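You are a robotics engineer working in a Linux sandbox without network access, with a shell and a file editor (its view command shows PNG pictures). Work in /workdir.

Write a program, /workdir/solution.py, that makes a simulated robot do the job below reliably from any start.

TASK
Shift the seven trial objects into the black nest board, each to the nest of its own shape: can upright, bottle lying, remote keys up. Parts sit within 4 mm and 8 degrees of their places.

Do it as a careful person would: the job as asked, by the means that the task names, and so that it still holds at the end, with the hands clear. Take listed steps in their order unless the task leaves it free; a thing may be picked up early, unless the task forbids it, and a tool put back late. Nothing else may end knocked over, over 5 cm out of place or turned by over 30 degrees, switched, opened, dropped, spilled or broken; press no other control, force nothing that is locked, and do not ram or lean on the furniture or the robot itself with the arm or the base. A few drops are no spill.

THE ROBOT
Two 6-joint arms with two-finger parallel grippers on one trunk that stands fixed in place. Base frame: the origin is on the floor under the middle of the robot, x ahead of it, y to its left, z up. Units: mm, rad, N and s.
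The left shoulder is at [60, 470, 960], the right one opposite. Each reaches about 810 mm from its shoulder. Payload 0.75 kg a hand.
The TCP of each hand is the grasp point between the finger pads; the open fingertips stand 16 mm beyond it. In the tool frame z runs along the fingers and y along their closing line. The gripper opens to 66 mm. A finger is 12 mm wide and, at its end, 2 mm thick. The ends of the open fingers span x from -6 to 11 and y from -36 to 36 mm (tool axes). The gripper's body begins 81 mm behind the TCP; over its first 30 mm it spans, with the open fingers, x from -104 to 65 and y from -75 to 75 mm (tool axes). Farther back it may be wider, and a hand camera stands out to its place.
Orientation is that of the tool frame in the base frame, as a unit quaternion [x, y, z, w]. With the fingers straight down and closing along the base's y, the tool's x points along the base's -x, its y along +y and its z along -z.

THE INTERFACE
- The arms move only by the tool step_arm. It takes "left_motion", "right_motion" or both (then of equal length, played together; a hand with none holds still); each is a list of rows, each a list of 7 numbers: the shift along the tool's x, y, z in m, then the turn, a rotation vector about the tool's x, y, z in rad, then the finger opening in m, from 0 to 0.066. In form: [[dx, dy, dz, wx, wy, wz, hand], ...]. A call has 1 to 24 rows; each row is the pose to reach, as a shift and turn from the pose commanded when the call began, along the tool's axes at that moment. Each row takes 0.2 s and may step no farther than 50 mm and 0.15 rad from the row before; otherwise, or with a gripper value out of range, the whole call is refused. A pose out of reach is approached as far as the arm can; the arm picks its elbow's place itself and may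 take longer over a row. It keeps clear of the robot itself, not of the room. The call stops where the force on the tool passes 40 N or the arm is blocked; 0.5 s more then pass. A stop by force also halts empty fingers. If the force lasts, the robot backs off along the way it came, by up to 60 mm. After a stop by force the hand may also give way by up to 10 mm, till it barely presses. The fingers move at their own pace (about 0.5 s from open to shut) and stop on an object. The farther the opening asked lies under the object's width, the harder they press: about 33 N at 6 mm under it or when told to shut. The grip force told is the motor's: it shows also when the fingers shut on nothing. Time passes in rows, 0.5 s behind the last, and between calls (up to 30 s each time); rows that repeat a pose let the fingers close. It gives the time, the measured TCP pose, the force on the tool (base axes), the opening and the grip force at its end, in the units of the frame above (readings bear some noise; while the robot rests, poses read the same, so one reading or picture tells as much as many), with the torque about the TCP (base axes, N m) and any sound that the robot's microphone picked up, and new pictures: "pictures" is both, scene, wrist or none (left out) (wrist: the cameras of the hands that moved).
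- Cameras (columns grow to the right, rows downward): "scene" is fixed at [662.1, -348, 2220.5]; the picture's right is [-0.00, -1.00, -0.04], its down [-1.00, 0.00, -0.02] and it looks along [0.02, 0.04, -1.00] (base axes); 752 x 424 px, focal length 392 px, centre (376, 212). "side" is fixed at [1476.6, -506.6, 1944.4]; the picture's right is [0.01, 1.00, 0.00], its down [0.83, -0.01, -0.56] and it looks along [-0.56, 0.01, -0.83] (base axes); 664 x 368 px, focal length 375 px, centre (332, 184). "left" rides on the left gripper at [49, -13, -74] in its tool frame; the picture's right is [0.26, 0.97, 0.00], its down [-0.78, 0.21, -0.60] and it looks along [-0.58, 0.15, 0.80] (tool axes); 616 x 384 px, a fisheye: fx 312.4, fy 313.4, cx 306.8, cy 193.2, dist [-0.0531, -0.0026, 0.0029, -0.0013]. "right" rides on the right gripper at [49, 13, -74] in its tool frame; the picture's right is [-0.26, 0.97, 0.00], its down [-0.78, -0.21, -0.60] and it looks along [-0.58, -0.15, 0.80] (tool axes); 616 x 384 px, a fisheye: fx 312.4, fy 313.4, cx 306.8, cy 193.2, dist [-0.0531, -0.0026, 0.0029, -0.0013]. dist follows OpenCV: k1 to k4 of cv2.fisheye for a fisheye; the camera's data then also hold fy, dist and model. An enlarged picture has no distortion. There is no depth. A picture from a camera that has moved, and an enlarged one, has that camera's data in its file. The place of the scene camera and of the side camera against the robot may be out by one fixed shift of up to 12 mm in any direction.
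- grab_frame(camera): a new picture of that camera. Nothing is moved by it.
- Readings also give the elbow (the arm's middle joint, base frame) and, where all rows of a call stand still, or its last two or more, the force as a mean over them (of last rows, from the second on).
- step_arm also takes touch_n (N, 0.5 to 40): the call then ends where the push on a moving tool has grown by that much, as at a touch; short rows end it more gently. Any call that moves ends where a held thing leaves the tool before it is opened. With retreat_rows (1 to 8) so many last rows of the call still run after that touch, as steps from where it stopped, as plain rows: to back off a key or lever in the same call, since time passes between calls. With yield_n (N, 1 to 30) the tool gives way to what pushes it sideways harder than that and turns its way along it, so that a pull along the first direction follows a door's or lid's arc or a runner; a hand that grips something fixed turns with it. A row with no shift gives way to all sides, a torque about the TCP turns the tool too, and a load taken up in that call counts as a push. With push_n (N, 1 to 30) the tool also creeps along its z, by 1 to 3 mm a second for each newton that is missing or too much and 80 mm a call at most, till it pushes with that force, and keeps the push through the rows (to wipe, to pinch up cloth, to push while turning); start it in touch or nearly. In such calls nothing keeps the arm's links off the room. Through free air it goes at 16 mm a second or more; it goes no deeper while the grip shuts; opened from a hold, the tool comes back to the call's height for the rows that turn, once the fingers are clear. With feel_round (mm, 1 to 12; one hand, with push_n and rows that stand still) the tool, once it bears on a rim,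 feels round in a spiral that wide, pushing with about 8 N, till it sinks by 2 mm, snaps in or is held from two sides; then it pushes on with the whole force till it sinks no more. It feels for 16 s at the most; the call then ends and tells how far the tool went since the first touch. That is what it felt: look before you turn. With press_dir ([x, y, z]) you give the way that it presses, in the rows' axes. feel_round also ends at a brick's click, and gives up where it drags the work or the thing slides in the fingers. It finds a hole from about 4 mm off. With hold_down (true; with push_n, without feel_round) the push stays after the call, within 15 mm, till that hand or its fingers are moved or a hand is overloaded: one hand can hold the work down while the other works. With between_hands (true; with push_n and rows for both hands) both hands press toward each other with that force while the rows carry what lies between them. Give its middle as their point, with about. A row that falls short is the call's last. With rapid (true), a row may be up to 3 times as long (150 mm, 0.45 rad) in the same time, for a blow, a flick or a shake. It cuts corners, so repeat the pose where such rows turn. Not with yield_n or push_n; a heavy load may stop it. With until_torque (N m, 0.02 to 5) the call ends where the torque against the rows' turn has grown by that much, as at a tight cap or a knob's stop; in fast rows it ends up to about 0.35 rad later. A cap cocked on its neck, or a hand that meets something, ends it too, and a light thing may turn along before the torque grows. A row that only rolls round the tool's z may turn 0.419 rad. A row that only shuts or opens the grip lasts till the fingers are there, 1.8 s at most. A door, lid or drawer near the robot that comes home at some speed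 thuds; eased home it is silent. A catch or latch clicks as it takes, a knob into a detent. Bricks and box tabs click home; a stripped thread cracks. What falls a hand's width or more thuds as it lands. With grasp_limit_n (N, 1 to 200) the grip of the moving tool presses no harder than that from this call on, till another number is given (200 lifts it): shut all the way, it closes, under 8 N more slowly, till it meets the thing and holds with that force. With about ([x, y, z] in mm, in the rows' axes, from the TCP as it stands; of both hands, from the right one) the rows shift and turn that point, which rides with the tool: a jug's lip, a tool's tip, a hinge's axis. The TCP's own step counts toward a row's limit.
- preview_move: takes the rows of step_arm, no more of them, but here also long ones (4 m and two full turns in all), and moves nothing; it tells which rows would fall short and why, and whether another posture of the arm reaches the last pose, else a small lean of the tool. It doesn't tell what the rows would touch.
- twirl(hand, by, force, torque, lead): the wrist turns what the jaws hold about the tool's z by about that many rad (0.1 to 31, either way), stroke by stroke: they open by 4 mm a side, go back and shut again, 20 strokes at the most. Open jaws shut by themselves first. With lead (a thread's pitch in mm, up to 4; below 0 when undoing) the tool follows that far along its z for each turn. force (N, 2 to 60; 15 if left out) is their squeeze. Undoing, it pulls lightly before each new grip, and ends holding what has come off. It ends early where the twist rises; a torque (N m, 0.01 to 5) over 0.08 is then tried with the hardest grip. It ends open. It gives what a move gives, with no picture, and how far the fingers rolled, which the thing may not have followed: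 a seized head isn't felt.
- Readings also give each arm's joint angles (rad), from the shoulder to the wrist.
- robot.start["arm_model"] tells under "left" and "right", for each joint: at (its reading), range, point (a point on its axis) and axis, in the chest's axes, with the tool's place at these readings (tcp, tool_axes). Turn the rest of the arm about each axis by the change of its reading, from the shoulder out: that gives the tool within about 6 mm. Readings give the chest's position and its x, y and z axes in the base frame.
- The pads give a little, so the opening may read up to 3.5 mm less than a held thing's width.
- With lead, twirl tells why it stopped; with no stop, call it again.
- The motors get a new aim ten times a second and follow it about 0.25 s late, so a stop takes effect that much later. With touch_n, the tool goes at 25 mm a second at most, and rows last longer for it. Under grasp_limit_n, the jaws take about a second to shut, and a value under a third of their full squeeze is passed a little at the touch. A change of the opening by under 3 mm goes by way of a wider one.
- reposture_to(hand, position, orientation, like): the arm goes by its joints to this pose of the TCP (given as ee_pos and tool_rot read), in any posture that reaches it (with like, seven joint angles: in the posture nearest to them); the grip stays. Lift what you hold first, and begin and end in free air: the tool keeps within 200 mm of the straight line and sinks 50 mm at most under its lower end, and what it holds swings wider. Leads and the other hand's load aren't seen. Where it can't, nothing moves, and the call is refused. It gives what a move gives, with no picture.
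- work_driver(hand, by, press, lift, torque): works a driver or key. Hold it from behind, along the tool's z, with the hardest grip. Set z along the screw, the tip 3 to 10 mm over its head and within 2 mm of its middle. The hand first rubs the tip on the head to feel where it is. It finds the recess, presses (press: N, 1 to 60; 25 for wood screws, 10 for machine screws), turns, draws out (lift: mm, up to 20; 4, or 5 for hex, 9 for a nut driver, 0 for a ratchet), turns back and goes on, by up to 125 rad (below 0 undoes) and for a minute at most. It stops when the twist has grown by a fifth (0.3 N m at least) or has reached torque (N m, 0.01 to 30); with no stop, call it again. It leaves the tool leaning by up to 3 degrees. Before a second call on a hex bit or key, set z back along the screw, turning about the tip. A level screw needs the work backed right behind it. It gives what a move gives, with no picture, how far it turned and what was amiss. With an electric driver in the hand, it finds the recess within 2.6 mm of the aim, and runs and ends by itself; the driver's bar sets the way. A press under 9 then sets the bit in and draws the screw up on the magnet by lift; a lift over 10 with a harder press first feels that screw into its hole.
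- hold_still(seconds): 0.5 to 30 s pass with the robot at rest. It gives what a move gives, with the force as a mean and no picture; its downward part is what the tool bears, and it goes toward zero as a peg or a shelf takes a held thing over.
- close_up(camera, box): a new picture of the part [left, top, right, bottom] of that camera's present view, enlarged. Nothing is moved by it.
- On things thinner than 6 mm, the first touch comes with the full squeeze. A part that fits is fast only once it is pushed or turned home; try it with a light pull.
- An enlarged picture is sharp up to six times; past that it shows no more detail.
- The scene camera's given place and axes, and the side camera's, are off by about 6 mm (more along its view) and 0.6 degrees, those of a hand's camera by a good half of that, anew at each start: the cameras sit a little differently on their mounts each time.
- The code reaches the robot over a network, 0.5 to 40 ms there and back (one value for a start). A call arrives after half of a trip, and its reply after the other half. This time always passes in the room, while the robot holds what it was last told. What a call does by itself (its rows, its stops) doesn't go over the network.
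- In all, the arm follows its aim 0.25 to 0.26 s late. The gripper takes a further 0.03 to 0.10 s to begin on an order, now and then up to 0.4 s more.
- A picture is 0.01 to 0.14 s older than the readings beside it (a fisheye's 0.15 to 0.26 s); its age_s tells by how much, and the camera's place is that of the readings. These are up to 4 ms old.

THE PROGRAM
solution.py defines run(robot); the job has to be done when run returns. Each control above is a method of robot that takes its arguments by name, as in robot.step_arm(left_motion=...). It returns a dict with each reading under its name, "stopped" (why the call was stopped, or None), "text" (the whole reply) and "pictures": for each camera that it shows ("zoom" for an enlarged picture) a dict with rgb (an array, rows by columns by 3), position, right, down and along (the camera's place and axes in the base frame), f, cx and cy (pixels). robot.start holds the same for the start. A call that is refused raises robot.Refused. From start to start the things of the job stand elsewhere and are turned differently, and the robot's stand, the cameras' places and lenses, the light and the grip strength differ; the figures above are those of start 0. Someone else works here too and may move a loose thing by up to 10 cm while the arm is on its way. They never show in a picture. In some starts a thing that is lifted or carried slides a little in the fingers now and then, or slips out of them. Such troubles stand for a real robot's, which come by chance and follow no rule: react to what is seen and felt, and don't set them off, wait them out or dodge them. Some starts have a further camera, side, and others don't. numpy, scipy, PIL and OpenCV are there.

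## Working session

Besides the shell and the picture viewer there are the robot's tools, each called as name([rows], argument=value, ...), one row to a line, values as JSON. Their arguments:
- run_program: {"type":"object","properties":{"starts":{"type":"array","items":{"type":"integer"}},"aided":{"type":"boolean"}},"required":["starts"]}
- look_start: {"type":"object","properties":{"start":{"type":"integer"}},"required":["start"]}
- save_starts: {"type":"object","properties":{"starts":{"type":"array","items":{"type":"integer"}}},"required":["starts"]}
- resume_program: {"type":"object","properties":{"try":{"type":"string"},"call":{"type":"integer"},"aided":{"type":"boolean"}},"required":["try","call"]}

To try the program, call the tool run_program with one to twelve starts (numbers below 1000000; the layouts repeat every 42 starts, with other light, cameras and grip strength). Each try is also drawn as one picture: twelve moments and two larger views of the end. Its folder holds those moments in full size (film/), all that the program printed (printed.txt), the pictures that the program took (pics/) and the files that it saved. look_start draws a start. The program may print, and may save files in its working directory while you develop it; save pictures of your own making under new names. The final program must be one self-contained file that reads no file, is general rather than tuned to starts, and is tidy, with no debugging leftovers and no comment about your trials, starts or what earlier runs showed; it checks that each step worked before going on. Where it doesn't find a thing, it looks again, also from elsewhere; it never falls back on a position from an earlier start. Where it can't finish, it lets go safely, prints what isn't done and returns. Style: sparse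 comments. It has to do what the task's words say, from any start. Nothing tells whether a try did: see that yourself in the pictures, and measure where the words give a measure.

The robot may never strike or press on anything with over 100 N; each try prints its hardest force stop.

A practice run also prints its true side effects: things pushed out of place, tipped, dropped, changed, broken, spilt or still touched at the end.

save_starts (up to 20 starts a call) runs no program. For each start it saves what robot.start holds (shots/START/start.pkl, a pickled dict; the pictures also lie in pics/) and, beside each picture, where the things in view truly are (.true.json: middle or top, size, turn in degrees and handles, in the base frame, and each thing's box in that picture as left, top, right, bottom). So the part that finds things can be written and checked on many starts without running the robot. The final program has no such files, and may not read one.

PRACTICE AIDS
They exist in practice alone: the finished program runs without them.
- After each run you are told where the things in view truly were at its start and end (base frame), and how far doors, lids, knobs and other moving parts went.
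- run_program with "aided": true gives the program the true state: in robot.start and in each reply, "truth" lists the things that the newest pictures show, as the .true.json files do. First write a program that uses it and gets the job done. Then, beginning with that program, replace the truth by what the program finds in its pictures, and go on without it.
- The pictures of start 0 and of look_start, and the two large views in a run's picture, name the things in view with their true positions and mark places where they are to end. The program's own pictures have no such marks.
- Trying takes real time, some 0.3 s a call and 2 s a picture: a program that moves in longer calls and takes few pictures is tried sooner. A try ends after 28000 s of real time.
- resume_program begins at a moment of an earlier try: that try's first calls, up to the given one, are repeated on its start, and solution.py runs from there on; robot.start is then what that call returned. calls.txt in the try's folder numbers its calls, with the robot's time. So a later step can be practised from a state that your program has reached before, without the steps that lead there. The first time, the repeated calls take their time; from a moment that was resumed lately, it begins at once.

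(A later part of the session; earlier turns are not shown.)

View /workdir/v/a.png

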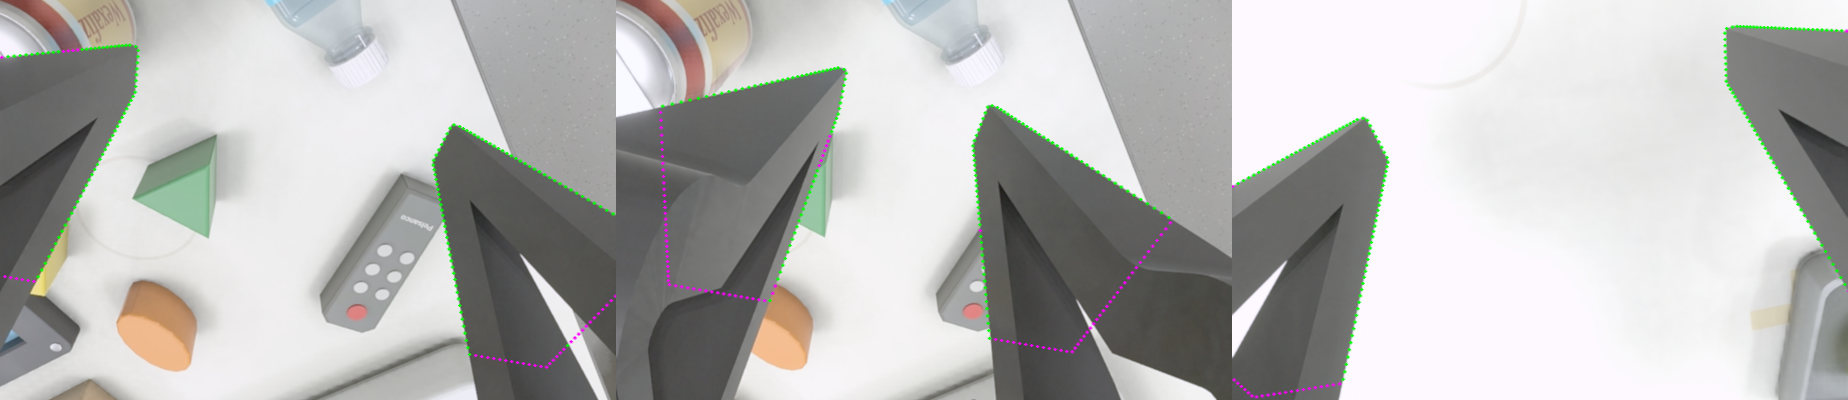

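```bash
cd /workdir && ls && cat src/a_geometry.py && cat src/b_vision.py
```

```text
ba2.py
ba_board.py
ba_finger.py
ba_obj.py
ba_obj2.py
ba_objs.pkl
ba_views.pkl
board_params.pkl
dev.py
kin.py
mont.py
mounts.pkl
pics
rect.py
runs
shots
show_obj.py
side_obj.py
solution.py
src
start0
survey.py
tune_obj.py
v
"""Moves the seven trial objects into their nests in the black board.

Units are mm and rad. Poses are 4x4 matrices in the base frame.
"""
import cv2
import numpy as np
from scipy.spatial import ConvexHull
from scipy.spatial.transform import Rotation

# ---------------------------------------------------------------- geometry

X, Y, Z = np.eye(3)
DEG = np.pi / 180


def spin(vector):
    return cv2.Rodrigues(np.array(vector, float))[0]


def turn_of(rot):
    return Rotation.from_matrix(rot).as_rotvec()


def rot_y(a):
    c, s = np.cos(a), np.sin(a)
    return np.array([[c, 0, s], [0, 1, 0], [-s, 0, c]])


def rot_z(a):
    c, s = np.cos(a), np.sin(a)
    return np.array([[c, -s, 0], [s, c, 0], [0, 0, 1]])


def frame(pos=(0, 0, 0), rot=np.eye(3)):
    pose = np.eye(4)
    pose[:3, :3], pose[:3, 3] = rot, pos
    return pose


def inverse(pose):
    return frame(-pose[:3, :3].T @ pose[:3, 3], pose[:3, :3].T)


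def place(pose, points):
    return np.asarray(points, float) @ pose[:3, :3].T + pose[:3, 3]


def shifted(pose, shift):
    return frame(pose[:3, 3] + shift, pose[:3, :3])


def twisted(pose, twist):
    return frame(pose[:3, 3] + twist[:3], spin(twist[3:]) @ pose[:3, :3])


def twist_to(start, end):
    return np.r_[end[:3, 3] - start[:3, 3], turn_of(end[:3, :3] @ start[:3, :3].T)]


def norm(v):
    return np.linalg.norm(v, axis=-1)


def angle(a, b):
    return np.arccos(np.clip(a @ b / (norm(a) * norm(b)), -1, 1))


def spread(*sigmas):
    return np.diag(np.square(np.array(sigmas, float)))


def ring(n, rx, ry=None, phase=0.0):
    a = phase + np.arange(n) * 2 * np.pi / n
    return np.c_[rx * np.cos(a), (ry or rx) * np.sin(a)]


def mirrored(half):
    """Counter-clockwise outline from its y > 0 half, listed from +x to -x."""
    half = np.array(half, float)
    return np.r_[half, half[::-1] * [1, -1]]


def at_height(outline, *heights):
    return np.vstack([np.c_[outline, np.full(len(outline), z)] for z in heights])


def outward(outline):
    side = np.roll(outline, -1, 0) - outline
    return side[:, ::-1] * [1, -1] / norm(side)[:, None]


def grown(outline, by):
    after = outward(outline)
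    before = np.roll(after, 1, 0)
    return outline + by * (after + before) / (1 + (after * before).sum(1))[:, None]


def beyond(outline, points):
    """How far 2D points lie outside a convex counter-clockwise outline."""
    normals = outward(outline)
    return (points @ normals.T - (normals * outline).sum(1)).max(-1)


class Solid:
    """A convex body."""

    def __init__(self, corners):
        self.corners = np.array(corners, float)
        self.planes = np.unique(ConvexHull(self.corners).equations.round(4), axis=0)

    def gap(self, pose, points):
        local = (points - pose[:3, 3]) @ pose[:3, :3]
        return (local @ self.planes[:, :3].T + self.planes[:, 3]).max(-1)

    def hides(self, pose, eye, points, margin):
        start = place(inverse(pose), eye)
        height = self.planes[:, :3] @ start + self.planes[:, 3] - margin
        rate = (points - eye) @ pose[:3, :3] @ self.planes[:, :3].T
        t = -height / np.where(abs(rate) < 1e-9, 1e-9, rate)
        enter = np.where(rate < 0, t, 0).max(1, initial=0)
        return enter < np.where(rate >= 0, t, 1).min(1, initial=1)
from a_geometry import *
# ---------------------------------------------------------------- pictures

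RED, ORANGE, YELLOW, GREEN, CYAN, PURPLE, DARK, BRIGHT, ANY = range(9)
HUES = {RED: (2, 15), ORANGE: (22, 13), YELLOW: (46, 17), GREEN: (136, 45), CYAN: (200, 28), PURPLE: (261, 35)}


def tints(rgb):
    """For each pixel, how much it is of each colour, and how dark or bright."""
    hsv = cv2.cvtColor(rgb.reshape(1, -1, 3), cv2.COLOR_RGB2HSV)[0]
    vivid = np.clip((hsv[:, 1] * hsv[:, 2] / (hsv[:, 2] + 0.06) - 0.12) / 0.17, 0, 1)
    layers = [vivid * np.clip((width - abs((hsv[:, 0] - hue + 180) % 360 - 180)) / (0.4 * width), 0, 1)
              for hue, width in HUES.values()]
    light = np.log(rgb.reshape(-1, 3).mean(1) + 0.08)
    return np.stack(layers + [-light, light], -1).reshape(rgb.shape[:-1] + (8,))


class View:
    """An undistorted picture, white-balanced on the table, with the camera's pose."""

    def __init__(self, picture, pose=None):
        rgb = picture['rgb'].astype(np.float32) / 255
        some = rgb[::5, ::5].reshape(-1, 3)
        pale = some[(some.min(1) > 0.72 * some.max(1)) & (some.max(1) > 0.5) & (some.max(1) < 0.98)]
        if len(pale) > 200:
            rgb /= np.median(pale / pale.mean(1, keepdims=True), 0)
        self.rgb = cv2.GaussianBlur(rgb, (0, 0), 0.7)
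        self.f, self.middle = picture['f'], np.array([picture['cx'], picture['cy']]) - 0.5
        self.size = np.array(rgb.shape[1::-1])
        self.pose = camera_pose(picture) if pose is None else pose
        self._layers = None

    @property
    def eye(self):
        return self.pose[:3, 3]

    @property
    def layers(self):
        if self._layers is None:
            self._layers = tints(self.rgb)
        return self._layers

    def project(self, points):
        local = (points - self.eye) @ self.pose[:3, :3]
        return self.middle + self.f * local[..., :2] / np.maximum(local[..., 2:], 1.0)

    def ground(self, pixels, z):
        rays = np.c_[(pixels - self.middle) / self.f, np.ones(len(pixels))] @ self.pose[:3, :3].T
        return self.eye + rays * ((z - self.eye[2]) / np.minimum(rays[:, 2], -1e-3))[:, None]

    def shows(self, pixels, margin=3):
        return ((pixels > margin) & (pixels < self.size - 1 - margin)).all(-1)

    def read(self, pixels):
        grid = pixels.reshape(len(pixels), -1, 2).astype(np.float32)
        return cv2.remap(self.rgb, grid, None, cv2.INTER_LINEAR, borderMode=cv2.BORDER_REPLICATE)

    def blobs(self, colour, z):
        """Middles and areas of the patches of a colour, taken to lie at height z."""
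        mask = cv2.morphologyEx((self.layers[..., colour] > 0.5).astype(np.uint8), cv2.MORPH_OPEN, np.ones((2, 2)))
        _, _, stats, middles = cv2.connectedComponentsWithStats(mask)
        points = self.ground(middles[1:], z)
        depth = (points - self.eye) @ self.pose[:3, 2]
        return points, stats[1:, 4] * (depth / self.f) ** 2 * depth / (self.eye[2] - z)

    def outline(self, corners, kind, step=6):
        """Points round the silhouette of a convex shape: place, outward normal in the picture, kind."""
        if ((corners - self.eye) @ self.pose[:3, 2]).min() < 8:
            return np.zeros((0, 6))
        flat = self.project(corners)
        order = cv2.convexHull(flat.astype(np.float32), returnPoints=False)[:, 0]
        side = np.roll(flat[order], -1, 0) - flat[order]
        length = norm(side) + 1e-9
        ends = np.cumsum(length)
        count = int(np.clip(ends[-1] / step, 10, 400))
        along = (np.arange(count) + 0.5) * ends[-1] / count
        k = np.searchsorted(ends, along)
        back = ((ends[k] - along) / length[k])[:, None]
        points = back * corners[order[k]] + (1 - back) * corners[np.roll(order, -1)[k]]
        return np.c_[points, side[k, ::-1] * [1, -1] / length[k, None], np.full(count, kind)]

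    def within(self, corners, points, margin=0.0):
        hull = cv2.convexHull(self.project(corners).astype(np.float32))[:, 0].astype(float)
        return beyond(hull, self.project(points)) < -margin if len(hull) > 2 else np.zeros(len(points), bool)

    def edges(self, samples, reach):
        """For each outline point, the offset in pixels to the nearest fitting edge, and whether there is one."""
        pitch = max(1.0, reach / 14)
        half = int(np.ceil(reach / pitch)) + 3
        t = np.arange(-half, half + 1) * pitch
        normal, kind = samples[:, 3:5], samples[:, 5].astype(int)
        line = self.project(samples[:, :3])[:, None] + t[:, None] * normal[:, None]
        aside = (normal[:, ::-1] * [1.5, -1.5])[:, None]
        rgb = (self.read(line) + self.read(line + aside) + self.read(line - aside)) / 3
        level = np.take_along_axis(tints(rgb), np.minimum(kind, BRIGHT)[:, None, None], 2)[..., 0]
        step = (level[:, 1:-5] + level[:, 2:-4] - level[:, 4:-2] - level[:, 5:-1]) / 2
        step = np.where((kind < DARK)[:, None], step / 0.3, step / 0.13)
        slope = norm(rgb[:, 2:] - rgb[:, :-2])
        contrast = (slope / (norm(rgb[:, 1:-1]) + 0.15))[:, 2:-2] / 0.07
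        step = np.where((kind == ANY)[:, None], contrast, step) * self.shows(line[:, 3:-3])
        best = (np.sqrt(np.maximum(step, 0)) * np.exp(-0.7 * (t[3:-3] / reach) ** 2)).argmax(1)
        rows = np.arange(len(best))
        found = step[rows, best] > 1
        best = best + 1 + np.stack([slope[rows, best + k] for k in (1, 2, 3)]).argmax(0)
        a, b, c = (slope[rows, best + k] for k in (-1, 0, 1))
        return t[best + 1] + pitch * np.clip((c - a) / np.maximum(4 * b - 2 * a - 2 * c, 1e-6), -0.5, 0.5), found


def camera_pose(picture):
    axes = np.column_stack([picture[k] for k in ('right', 'down', 'along')])
    return frame(picture['position'], spin(turn_of(axes)))


class Item:
    """A shape to be fitted to a picture: where it is expected, and how surely (None: fixed)."""

    def __init__(self, shape, pose, doubt=None):
        self.shape, self.prior, self.pose, self.doubt = shape, pose, pose, doubt
        self.seen, self.match, self.error = 0, 0.0, doubt


def visible(view, item, screens):
    samples = item.shape.samples(view, item.pose)
    samples = samples[view.shows(view.project(samples[:, :3]))]
    for solid, pose, margin in screens:
        samples = samples[~solid.hides(pose, view.eye, samples[:, :3], margin)]
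    return samples


def fit(view, items, reaches, doubt=None, screens=()):
    """Moves the items, and the camera if it is in doubt, till their outlines lie on the picture's edges.

    Returns the covariance left in the camera's pose.
    """
    camera = Item(None, view.pose, doubt)
    free = [m for m in [camera] + items if m.doubt is not None]
    slot = {id(m): slice(6 * k, 6 * k + 6) for k, m in enumerate(free)}
    prior = np.zeros((6 * len(free),) * 2)
    for m in free:
        prior[slot[id(m)], slot[id(m)]] = np.linalg.inv(m.doubt)
    for reach in reaches:
        rows, offsets, counts = [np.zeros((0, len(prior)))], [np.zeros(0)], []
        for item in items:
            others = [(m.shape.solid, m.pose, 1.0) for m in items if m is not item and m.shape.solid]
            samples = visible(view, item, list(screens) + others)
            item.seen = len(samples)
            if item.seen:
                offset, found = view.edges(samples, reach)
                points, normal = samples[found, :3], samples[found, 3:5]
                local = (points - view.eye) @ view.pose[:3, :3]
                pull = np.c_[normal, -(normal * local[:, :2]).sum(1) / local[:, 2]] * view.f / local[:, 2:]
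                pull = pull @ view.pose[:3, :3].T
                jac = np.zeros((len(points), len(prior)))
                for m, sign in ((camera, -1), (item, 1)):
                    if m.doubt is not None:
                        jac[:, slot[id(m)]] = sign * np.c_[pull, np.cross(points - m.pose[:3, 3], pull)]
                rows.append(jac)
                offsets.append(offset[found])
            counts.append(len(offsets[-1]) if item.seen else 0)
        jac, offset = np.vstack(rows), np.concatenate(offsets)
        drift = np.concatenate([twist_to(m.pose, m.prior) for m in free] + [[]])
        change, noise = np.zeros(len(prior)), max(1.5, reach / 5)
        for scale in (reach, reach / 2, reach / 4, reach / 5):
            weight = 1 / (1 + ((offset - jac @ change) / max(scale, 1.2)) ** 2) ** 2 / noise ** 2
            info = prior + jac.T @ (jac * weight[:, None])
            change = np.linalg.solve(info, prior @ drift + jac.T @ (weight * offset))
        for m in free:
            m.pose = twisted(m.pose, change[slot[id(m)]])
        view.pose = camera.pose
    error = np.linalg.inv(info)
    for m in free:
        m.error = error[slot[id(m)], slot[id(m)]]
    for item, left in zip(items, np.split(offset - jac @ change, np.cumsum(counts))):
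        item.match = (abs(left) < 0.6 * reaches[-1]).sum() / max(item.seen, 1)
    return camera.error
```

```bash
cd /workdir && cat src/c_shapes.py && cat kin.py && cat solution.py
```

```text
from b_vision import *
# ---------------------------------------------------------------- shapes

TABLE = 750.0
BOARD_TOP, NEST_FLOOR = 16.0, 6.0


def line_points(loop, outs, normals, others, kind, step=2.5):
    """Points along a closed 3D loop: place, tangent, outward way, the two faces' normals, kind."""
    rows = []
    for a, b, out, n, m in zip(loop, np.roll(loop, -1, 0), *np.broadcast_arrays(outs, normals, others, loop)[:3]):
        count = max(1, round(norm(b - a) / step))
        rows += [np.r_[a + (b - a) * (k + 0.5) / count, (b - a) / norm(b - a), out, n, m, kind] for k in range(count)]
    return np.array(rows)


def disc(x, y, z, radius, kind):
    outline = ring(12, radius)
    return line_points(at_height(outline + [x, y], z), at_height(outward(outline), 0), Z, Z, kind)


class Shape:
    """A trial object: convex parts seen by their silhouettes, and lines on its faces."""

    def __init__(self, name, colour, parts, lines, symmetry):
        self.name, self.colour, self.parts, self.symmetry = name, colour, parts, symmetry
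        self.lines = np.vstack(lines)
        self.solid = Solid(np.vstack([corners for corners, _ in parts]))
        self.height = np.ptp(self.solid.corners[:, 2])

    def samples(self, view, pose):
        parts = [(place(pose, corners), kind) for corners, kind in self.parts]
        found = []
        for corners, kind in parts:
            rim = view.outline(corners, kind)
            for other, _ in parts:
                if other is not corners and len(rim):
                    rim = rim[~view.within(other, rim[:, :3], -1)]
            found.append(rim)
        points = place(pose, self.lines[:, :3])
        tangent, out, first, second = (self.lines[:, k:k + 3] @ pose[:3, :3].T for k in (3, 6, 9, 12))
        sight = (view.eye - points) / norm(view.eye - points)[:, None]
        facing = np.minimum((first * sight).sum(1), (second * sight).sum(1)) > 0.15
        flat = view.project(points)
        normal = (view.project(points + tangent) - flat)[:, ::-1] * [1, -1]
        facing &= norm(normal) > 0.2
        normal *= (np.sign((normal * (view.project(points + out) - flat)).sum(1)) / (norm(normal) + 1e-9))[:, None]
        return np.vstack(found + [np.c_[points, normal, self.lines[:, 15]][facing]])


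def bevelled(outline, low, high, bevel):
    return np.r_[at_height(outline, low + bevel, high - bevel), at_height(grown(outline, -bevel), low, high)]


def block(name, colour, outline, height, symmetry, bevel=0.7):
    sides = at_height(outward(outline), 0)
    lines = []
    for z in (1, -1):
        rim = at_height(grown(outline, -bevel / 2), z * (height - bevel) / 2)
        lines.append(line_points(rim, sides, sides, z * Z, ANY))
    if len(outline) < 8:
        for corner, a, b in zip(outline, sides, np.roll(sides, 1, 0)):
            edge = at_height(corner[None], 2 - height / 2, height / 2 - 2)
            lines.append(line_points(edge, a - b, a, b, ANY, 5.0))
    return Shape(name, colour, [(bevelled(outline, -height / 2, height / 2, bevel), colour)], lines, symmetry)


def hoop(radius, z, out, slope, kind):
    """A circle round the z axis on a face whose normal rises by slope; its edge faces up or down the face."""
    outline = ring(40, radius)
    radial = at_height(outward(outline), 0)
    normal = np.cos(slope) * radial + np.sin(slope) * Z
    return line_points(at_height(outline, z), out * (np.cos(slope) * Z - np.sin(slope) * radial), normal, normal, kind)


def make_can(r=24.7, rt=20.8, zt=42.4, zs=29.3, rb=23.0, zb=-36.5, ri=19.9, zi=43.9, rm=21.7, zm=38.1, z1=30.0, r1=24.7, z2=23.8, z3=-28.3):
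    profile = [(rb, -44), (r, zb), (r, zs), (rm, zm), (rt, zt)]
    body = np.vstack([at_height(ring(32, r), z) for r, z in profile])
    lines = [hoop(ri, zi, -1, np.pi / 2, DARK), hoop(rm, zm, 1, 0.4, RED), hoop(r1, z1, -1, 0.2, RED),
             hoop(r, z2, 1, 0, ANY), hoop(r, z3, -1, 0, RED)]
    return Shape('can', RED, [(body, ANY)], lines, 0)


def section(x, half, corner):
    """A rounded square across the x axis."""
    arcs = ring(24, corner, phase=np.pi / 24)
    return np.c_[np.full(24, x), arcs + np.sign(arcs) * (half - corner)]


def make_bottle(c=6.2, e=2.0, hb=15.3, xs=16.4, xn=43.0, rn=7.9, rc=11.4, xc=44.7, l0=-29.0, l1=8.2, h=17.7, x0=-57.5, x1=57.3):
    body = np.vstack([section(x0, hb, c * hb / 18), section(x0 + e, h, c), section(xs, h, c), section(xn, rn, rn)])
    cap = np.vstack([section(xc, rc, rc), section(x1, rc, rc)])
    sides = np.c_[np.zeros(24), outward(section(0, h, c)[:, 1:])]
    label = [line_points(section(l0, h, c), -X, sides, sides, ANY), line_points(section(l1, h, c), X, sides, sides, ANY)]
    return Shape('bottle', CYAN, [(body, ANY), (cap, ANY)], label, 1)


REMOTE = mirrored([(50, 12), (44, 18), (-50, 14)])


def make_remote(top=8.3, b=1.2, zk=10.0, xr=33.8, rr=6.0, x0=15.5, dx=14.0, yk=7.0, rk=4.0, low=-9.5):
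    keys = [disc(x0 - k * dx, y, zk, rk, BRIGHT) for k in range(3) for y in (-yk, yk)]
    return Shape('remote', RED, [(bevelled(REMOTE, low, top, b), ANY)], keys + [disc(xr, 0, zk, rr, RED)], 1)


SQUARE, TRIANGLE, HEXAGON, OVAL = ring(4, 24.04, phase=np.pi / 4), ring(3, 23.55), ring(6, 20), ring(16, 27, 14)
BOTTLE = mirrored([(57.5, 12), (25.5, 18), (-57.5, 18)])
SHAPES = {s.name: s for s in (
    make_can(), make_bottle(), make_remote(),
    block('cube', YELLOW, SQUARE, 34, 4), block('three-sided prism', GREEN, TRIANGLE, 36, 3),
    block('six-sided prism', PURPLE, HEXAGON, 42, 6), block('oval block', ORANGE, OVAL, 30, 2))}


class Board:
    """The nest board; its origin is on the table under its middle, its long side along y."""

    solid = None
    nests = {
        'can': (ring(32, 25), frame([-44, -116, 0]), RED),
        'cube': (SQUARE, frame([-44, -52, 0]), YELLOW),
        'three-sided prism': (TRIANGLE, frame([-49.9, 4, 0]), GREEN),
        'six-sided prism': (HEXAGON, frame([-44, 60, 0]), PURPLE),
        'oval block': (OVAL, frame([-44, 118, 0]), ORANGE),
        'bottle': (BOTTLE, frame([50, 75, 0], rot_z(-np.pi / 2)), CYAN),
        'remote': (REMOTE, frame([50, -75, 0], rot_z(-np.pi / 2)), BRIGHT),
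    }
    slab = Solid(at_height(np.vstack([ring(16, 5) + [x, y] for x in (-85, 85) for y in (-150, 150)]), 0, BOARD_TOP))

    def __init__(self):
        self.loops = [([place(pose, at_height(grown(outline, by), z))
                        for by, z in ((1.0, NEST_FLOOR), (1.0, BOARD_TOP - 2.2), (2.7, BOARD_TOP - 0.1))], colour)
                      for outline, pose, colour in self.nests.values()]
        self.plain = [(at_height(ring(12, 3.3) + [x, y], 16.4), BRIGHT) for x in (-82, 82) for y in (-147, 147)]
        self.plain.append((self.slab.corners, DARK))

    def samples(self, view, pose):
        found = [view.outline(place(pose, corners), kind) for corners, kind in self.plain]
        for loops, colour in self.loops:
            loops = [place(pose, loop) for loop in loops]
            for loop in loops:
                rim = view.outline(loop, colour)
                if len(rim):
                    others = [view.within(other, rim[:, :3]) for other in loops if other is not loop]
                    found.append(rim[others[0] & others[1]])
            if len(rim):
                rim = rim[~view.within(loops[1], rim[:, :3], -3.5)]
                found.append(np.c_[rim[:, :5], np.full(len(rim), DARK)])
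        return np.vstack(found)
import numpy as np
from scipy.spatial.transform import Rotation as Rot
SIDE={'left':-1,'right':1}
UPPER,BEND,FORE,HAND=305.85,0.1960,300.0,199.8
def rz(a): c,s=np.cos(a),np.sin(a); return np.array([[c,-s,0],[s,c,0],[0,0,1.]])
def ry(a): c,s=np.cos(a),np.sin(a); return np.array([[c,0,s],[0,1,0],[-s,0,c]])
def fk(h,q):
    s=SIDE[h]; S=np.array([60,-470*s,960.])
    A=rz(s*q[0]); E=S+A@ry(q[1]+BEND)@[0,0,UPPER]; B=A@ry(q[1]+q[2]); W=E+B@[0,0,FORE]
    R=B@rz(s*q[3])@ry(q[4])@rz(s*q[5])
    return W+R[:,2]*HAND,R
def ik(h,p,R):
    s=SIDE[h]; S=np.array([60,-470*s,960.])
    w=p-R[:,2]*HAND-S; yaw=np.arctan2(w[1],w[0]); r=np.hypot(w[0],w[1]); d=np.linalg.norm(w)
    a=np.arccos((UPPER**2+d*d-FORE**2)/(2*UPPER*d)); b=np.arccos((FORE**2+d*d-UPPER**2)/(2*FORE*d))
    e=np.arctan2(r,w[2]); q1=e-a-BEND; q2=e+b-q1
    M=(rz(yaw)@ry(e+b)).T@R
    return np.array([s*yaw,q1,q2,s*np.arctan2(M[1,2],M[0,2]),np.arccos(M[2,2]),s*np.arctan2(M[2,1],-M[2,0])])
import numpy as np
from scipy.spatial.transform import Rotation as Rot
SIDE={'left':-1,'right':1}
UPPER,BEND,FORE,HAND=305.85,0.1960,300.0,199.8
def rz(a): c,s=np.cos(a),np.sin(a); return np.array([[c,-s,0],[s,c,0],[0,0,1.]])
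def ry(a): c,s=np.cos(a),np.sin(a); return np.array([[c,0,s],[0,1,0],[-s,0,c]])
def fk(h,q):
    s=SIDE[h]; S=np.array([60,-470*s,960.])
    A=rz(s*q[0]); E=S+A@ry(q[1]+BEND)@[0,0,UPPER]; B=A@ry(q[1]+q[2]); W=E+B@[0,0,FORE]
    R=B@rz(s*q[3])@ry(q[4])@rz(s*q[5])
    return W+R[:,2]*HAND,R
def ik(h,p,R):
    s=SIDE[h]; S=np.array([60,-470*s,960.])
    w=p-R[:,2]*HAND-S; yaw=np.arctan2(w[1],w[0]); r=np.hypot(w[0],w[1]); d=np.linalg.norm(w)
    a=np.arccos((UPPER**2+d*d-FORE**2)/(2*UPPER*d)); b=np.arccos((FORE**2+d*d-UPPER**2)/(2*FORE*d))
    e=np.arctan2(r,w[2]); q1=e-a-BEND; q2=e+b-q1
    M=(rz(yaw)@ry(e+b)).T@R
    return np.array([s*yaw,q1,q2,s*np.arctan2(M[1,2],M[0,2]),np.arccos(M[2,2]),s*np.arctan2(M[2,1],-M[2,0])])
import pickle
LOG=[]
def grip_rot(yaw=0,tilt=0,lean=0):
    return rz(np.radians(yaw))@ry(np.pi)@ry(np.radians(tilt))@Rot.from_euler('x',lean,degrees=True).as_matrix()
class Arm:
    def __init__(s,robot,h):
        s.robot,s.h=robot,h
        s.q=np.array(robot.start['arm_model'][h]['at'])[[0,1,3,4,5,6]]; s.cmd=s.q.copy(); s.w=0.066
        s.lag=np.array([[-.004,-.012,-.011,-.006,-.006,-.005],[.004,.028,.011,.006,.006,.005]])
    def go(s,p,R,w=None,hold=1):
        if w is not None: s.w=w
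        p=np.array(p,float); p0,R0=fk(s.h,s.q); v=Rot.from_matrix(R0.T@R).as_rotvec()
        n=int(max(1,np.ceil(np.linalg.norm(p-p0)/28),np.ceil(np.linalg.norm(v)/0.11)))
        qd=ik(s.h,p,R); 
        Q=[s.q+(qd-s.q)*k/n for k in range(n+1)]
        d=np.sign(qd-s.q)*(abs(qd-s.q)>0.002)
        lag=np.where(d>0,s.lag[0],np.where(d<0,s.lag[1],s.lag.mean(0)))
        C=[s.cmd]+[q-lag for q in Q[1:]]
        D=[]
        for a,b in zip(C,C[1:]):
            (pa,Ra),(pb,Rb)=fk(s.h,a),fk(s.h,b)
            m=int(max(1,np.ceil(np.linalg.norm(pa-pb)/45),np.ceil(Rot.from_matrix(Ra.T@Rb).magnitude()/0.14)))
            D+=[a+(b-a)*k/m for k in range(1,m+1)]
        D+=[D[-1]]*hold; q0=s.q
        while D:
            pc,Rc=fk(s.h,s.cmd); rows=[]
            for q in D[:20]:
                a,A=fk(s.h,q); rows.append([*map(float,Rc.T@(a-pc)/1000),*map(float,Rot.from_matrix(Rc.T@A).as_rotvec()),s.w])
            r=s.robot.step_arm(**{s.h+'_motion':rows}); s.cmd=D[:20][-1]; D=D[20:]
            if r['stopped']: print(r['text'])
        s.q=np.array(r[s.h+'_joint angles'])[[0,1,3,4,5,6]]
        for j in range(6):
            if abs(s.q[j]-q0[j])>0.01 and d[j]: k=int(d[j]<0); s.lag[k,j]+=0.4*(s.q[j]-s.cmd[j]-s.lag[k,j])
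        LOG.append(('move',dict(h=s.h,qd=qd,cmd=s.cmd,q0=q0,p=p),r))
        print(s.h,p,(np.array(r[s.h+'_ee_pos'])-p).round(1),((s.q-qd)*1000).round(),(s.lag*1000).round().astype(int).tolist())
def run(robot):
    s=robot.start; LOG.append(('start',None,s))
    A={h:Arm(robot,h) for h in SIDE}
    T={t['name']:np.array(t['centre']) for t in s['truth']}
    B=(T['peg board'] if 'peg board' in T else T['tennis ball']+[0,212,0])*[1,1,0]+[-165,-35,0]
    def zoom(cam,P,half,tag):
        c=s['pictures'][cam]; d=np.array(P)-c['position']; z=d@c['along']
        u=c['cx']+c['f']*(d@c['right'])/z; v=c['cy']+c['f']*(d@c['down'])/z; k=half*c['f']/z
        H,W=c['rgb'].shape[:2]
        LOG.append((tag,None,robot.close_up(camera=cam,box=[int(max(0,u-k)),int(max(0,v-k)),int(min(W,u+k)),int(min(H,v+k))])))
    def snap(h,tag,box=[130,0,486,260]): LOG.append((tag,dict(h=h,q=A[h].q,w=A[h].w),robot.close_up(camera=h,box=box)))
    A['right'].go([250,-560,1000],grip_rot(-20)); A['left'].go([250,520,1000],grip_rot(20))
    for cam in ('scene','side'):
        if cam in s['pictures']: zoom(cam,B+[0,150,760],310,cam)
    rng=np.random.default_rng(int(s['pictures']['scene']['f']*10))
    big=s['pictures']['scene']['f']>500
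    for h in ('right','left'):
        a=A[h]; k=0
        while k<(14 if big else 4):
            if h=='right': p=B+[rng.uniform(-40,70),rng.uniform(-110,130),rng.uniform(860,930)]
            else: p=B+[rng.uniform(-60,110),rng.uniform(120,380),rng.uniform(905,960)]
            R=grip_rot(rng.uniform(-130,130) if h=='right' else rng.uniform(-130,30),rng.uniform(-25,25))
            with np.errstate(all='ignore'): q=ik(h,p,R)
            if not(np.isfinite(q).all() and q[2]>0.5 and abs(q[5])<2.8 and q[1]<1.1): continue
            if k==0: a.go(p+[0,0,60],R)
            a.go(p,R); snap(h,'wrist'); k+=1
            if k%4==0 and big:
                a.go(p+[0,0,-8],R); a.go(p+[2,0,-8],R); a.go(p+[0,2,-8],R); snap(h,'wrist')
        if h=='right': a.go([330,B[1]-330,950],grip_rot(0)); a.go([380,B[1]-330,860],grip_rot(0,10))
        else: a.go([300,B[1]+330,950],grip_rot(-30)); a.go([B[0]-10,B[1]+360,900],grip_rot(-45,10))
        for w in (0.066,0.03):
            a.go(*fk(h,a.q),w=w,hold=4); snap(h,'finger',[150,60,470,300])
        a.go([250,-560*SIDE[h],1000],grip_rot(0),w=0.066)
    pickle.dump(LOG,open('log.pkl','wb'))
```

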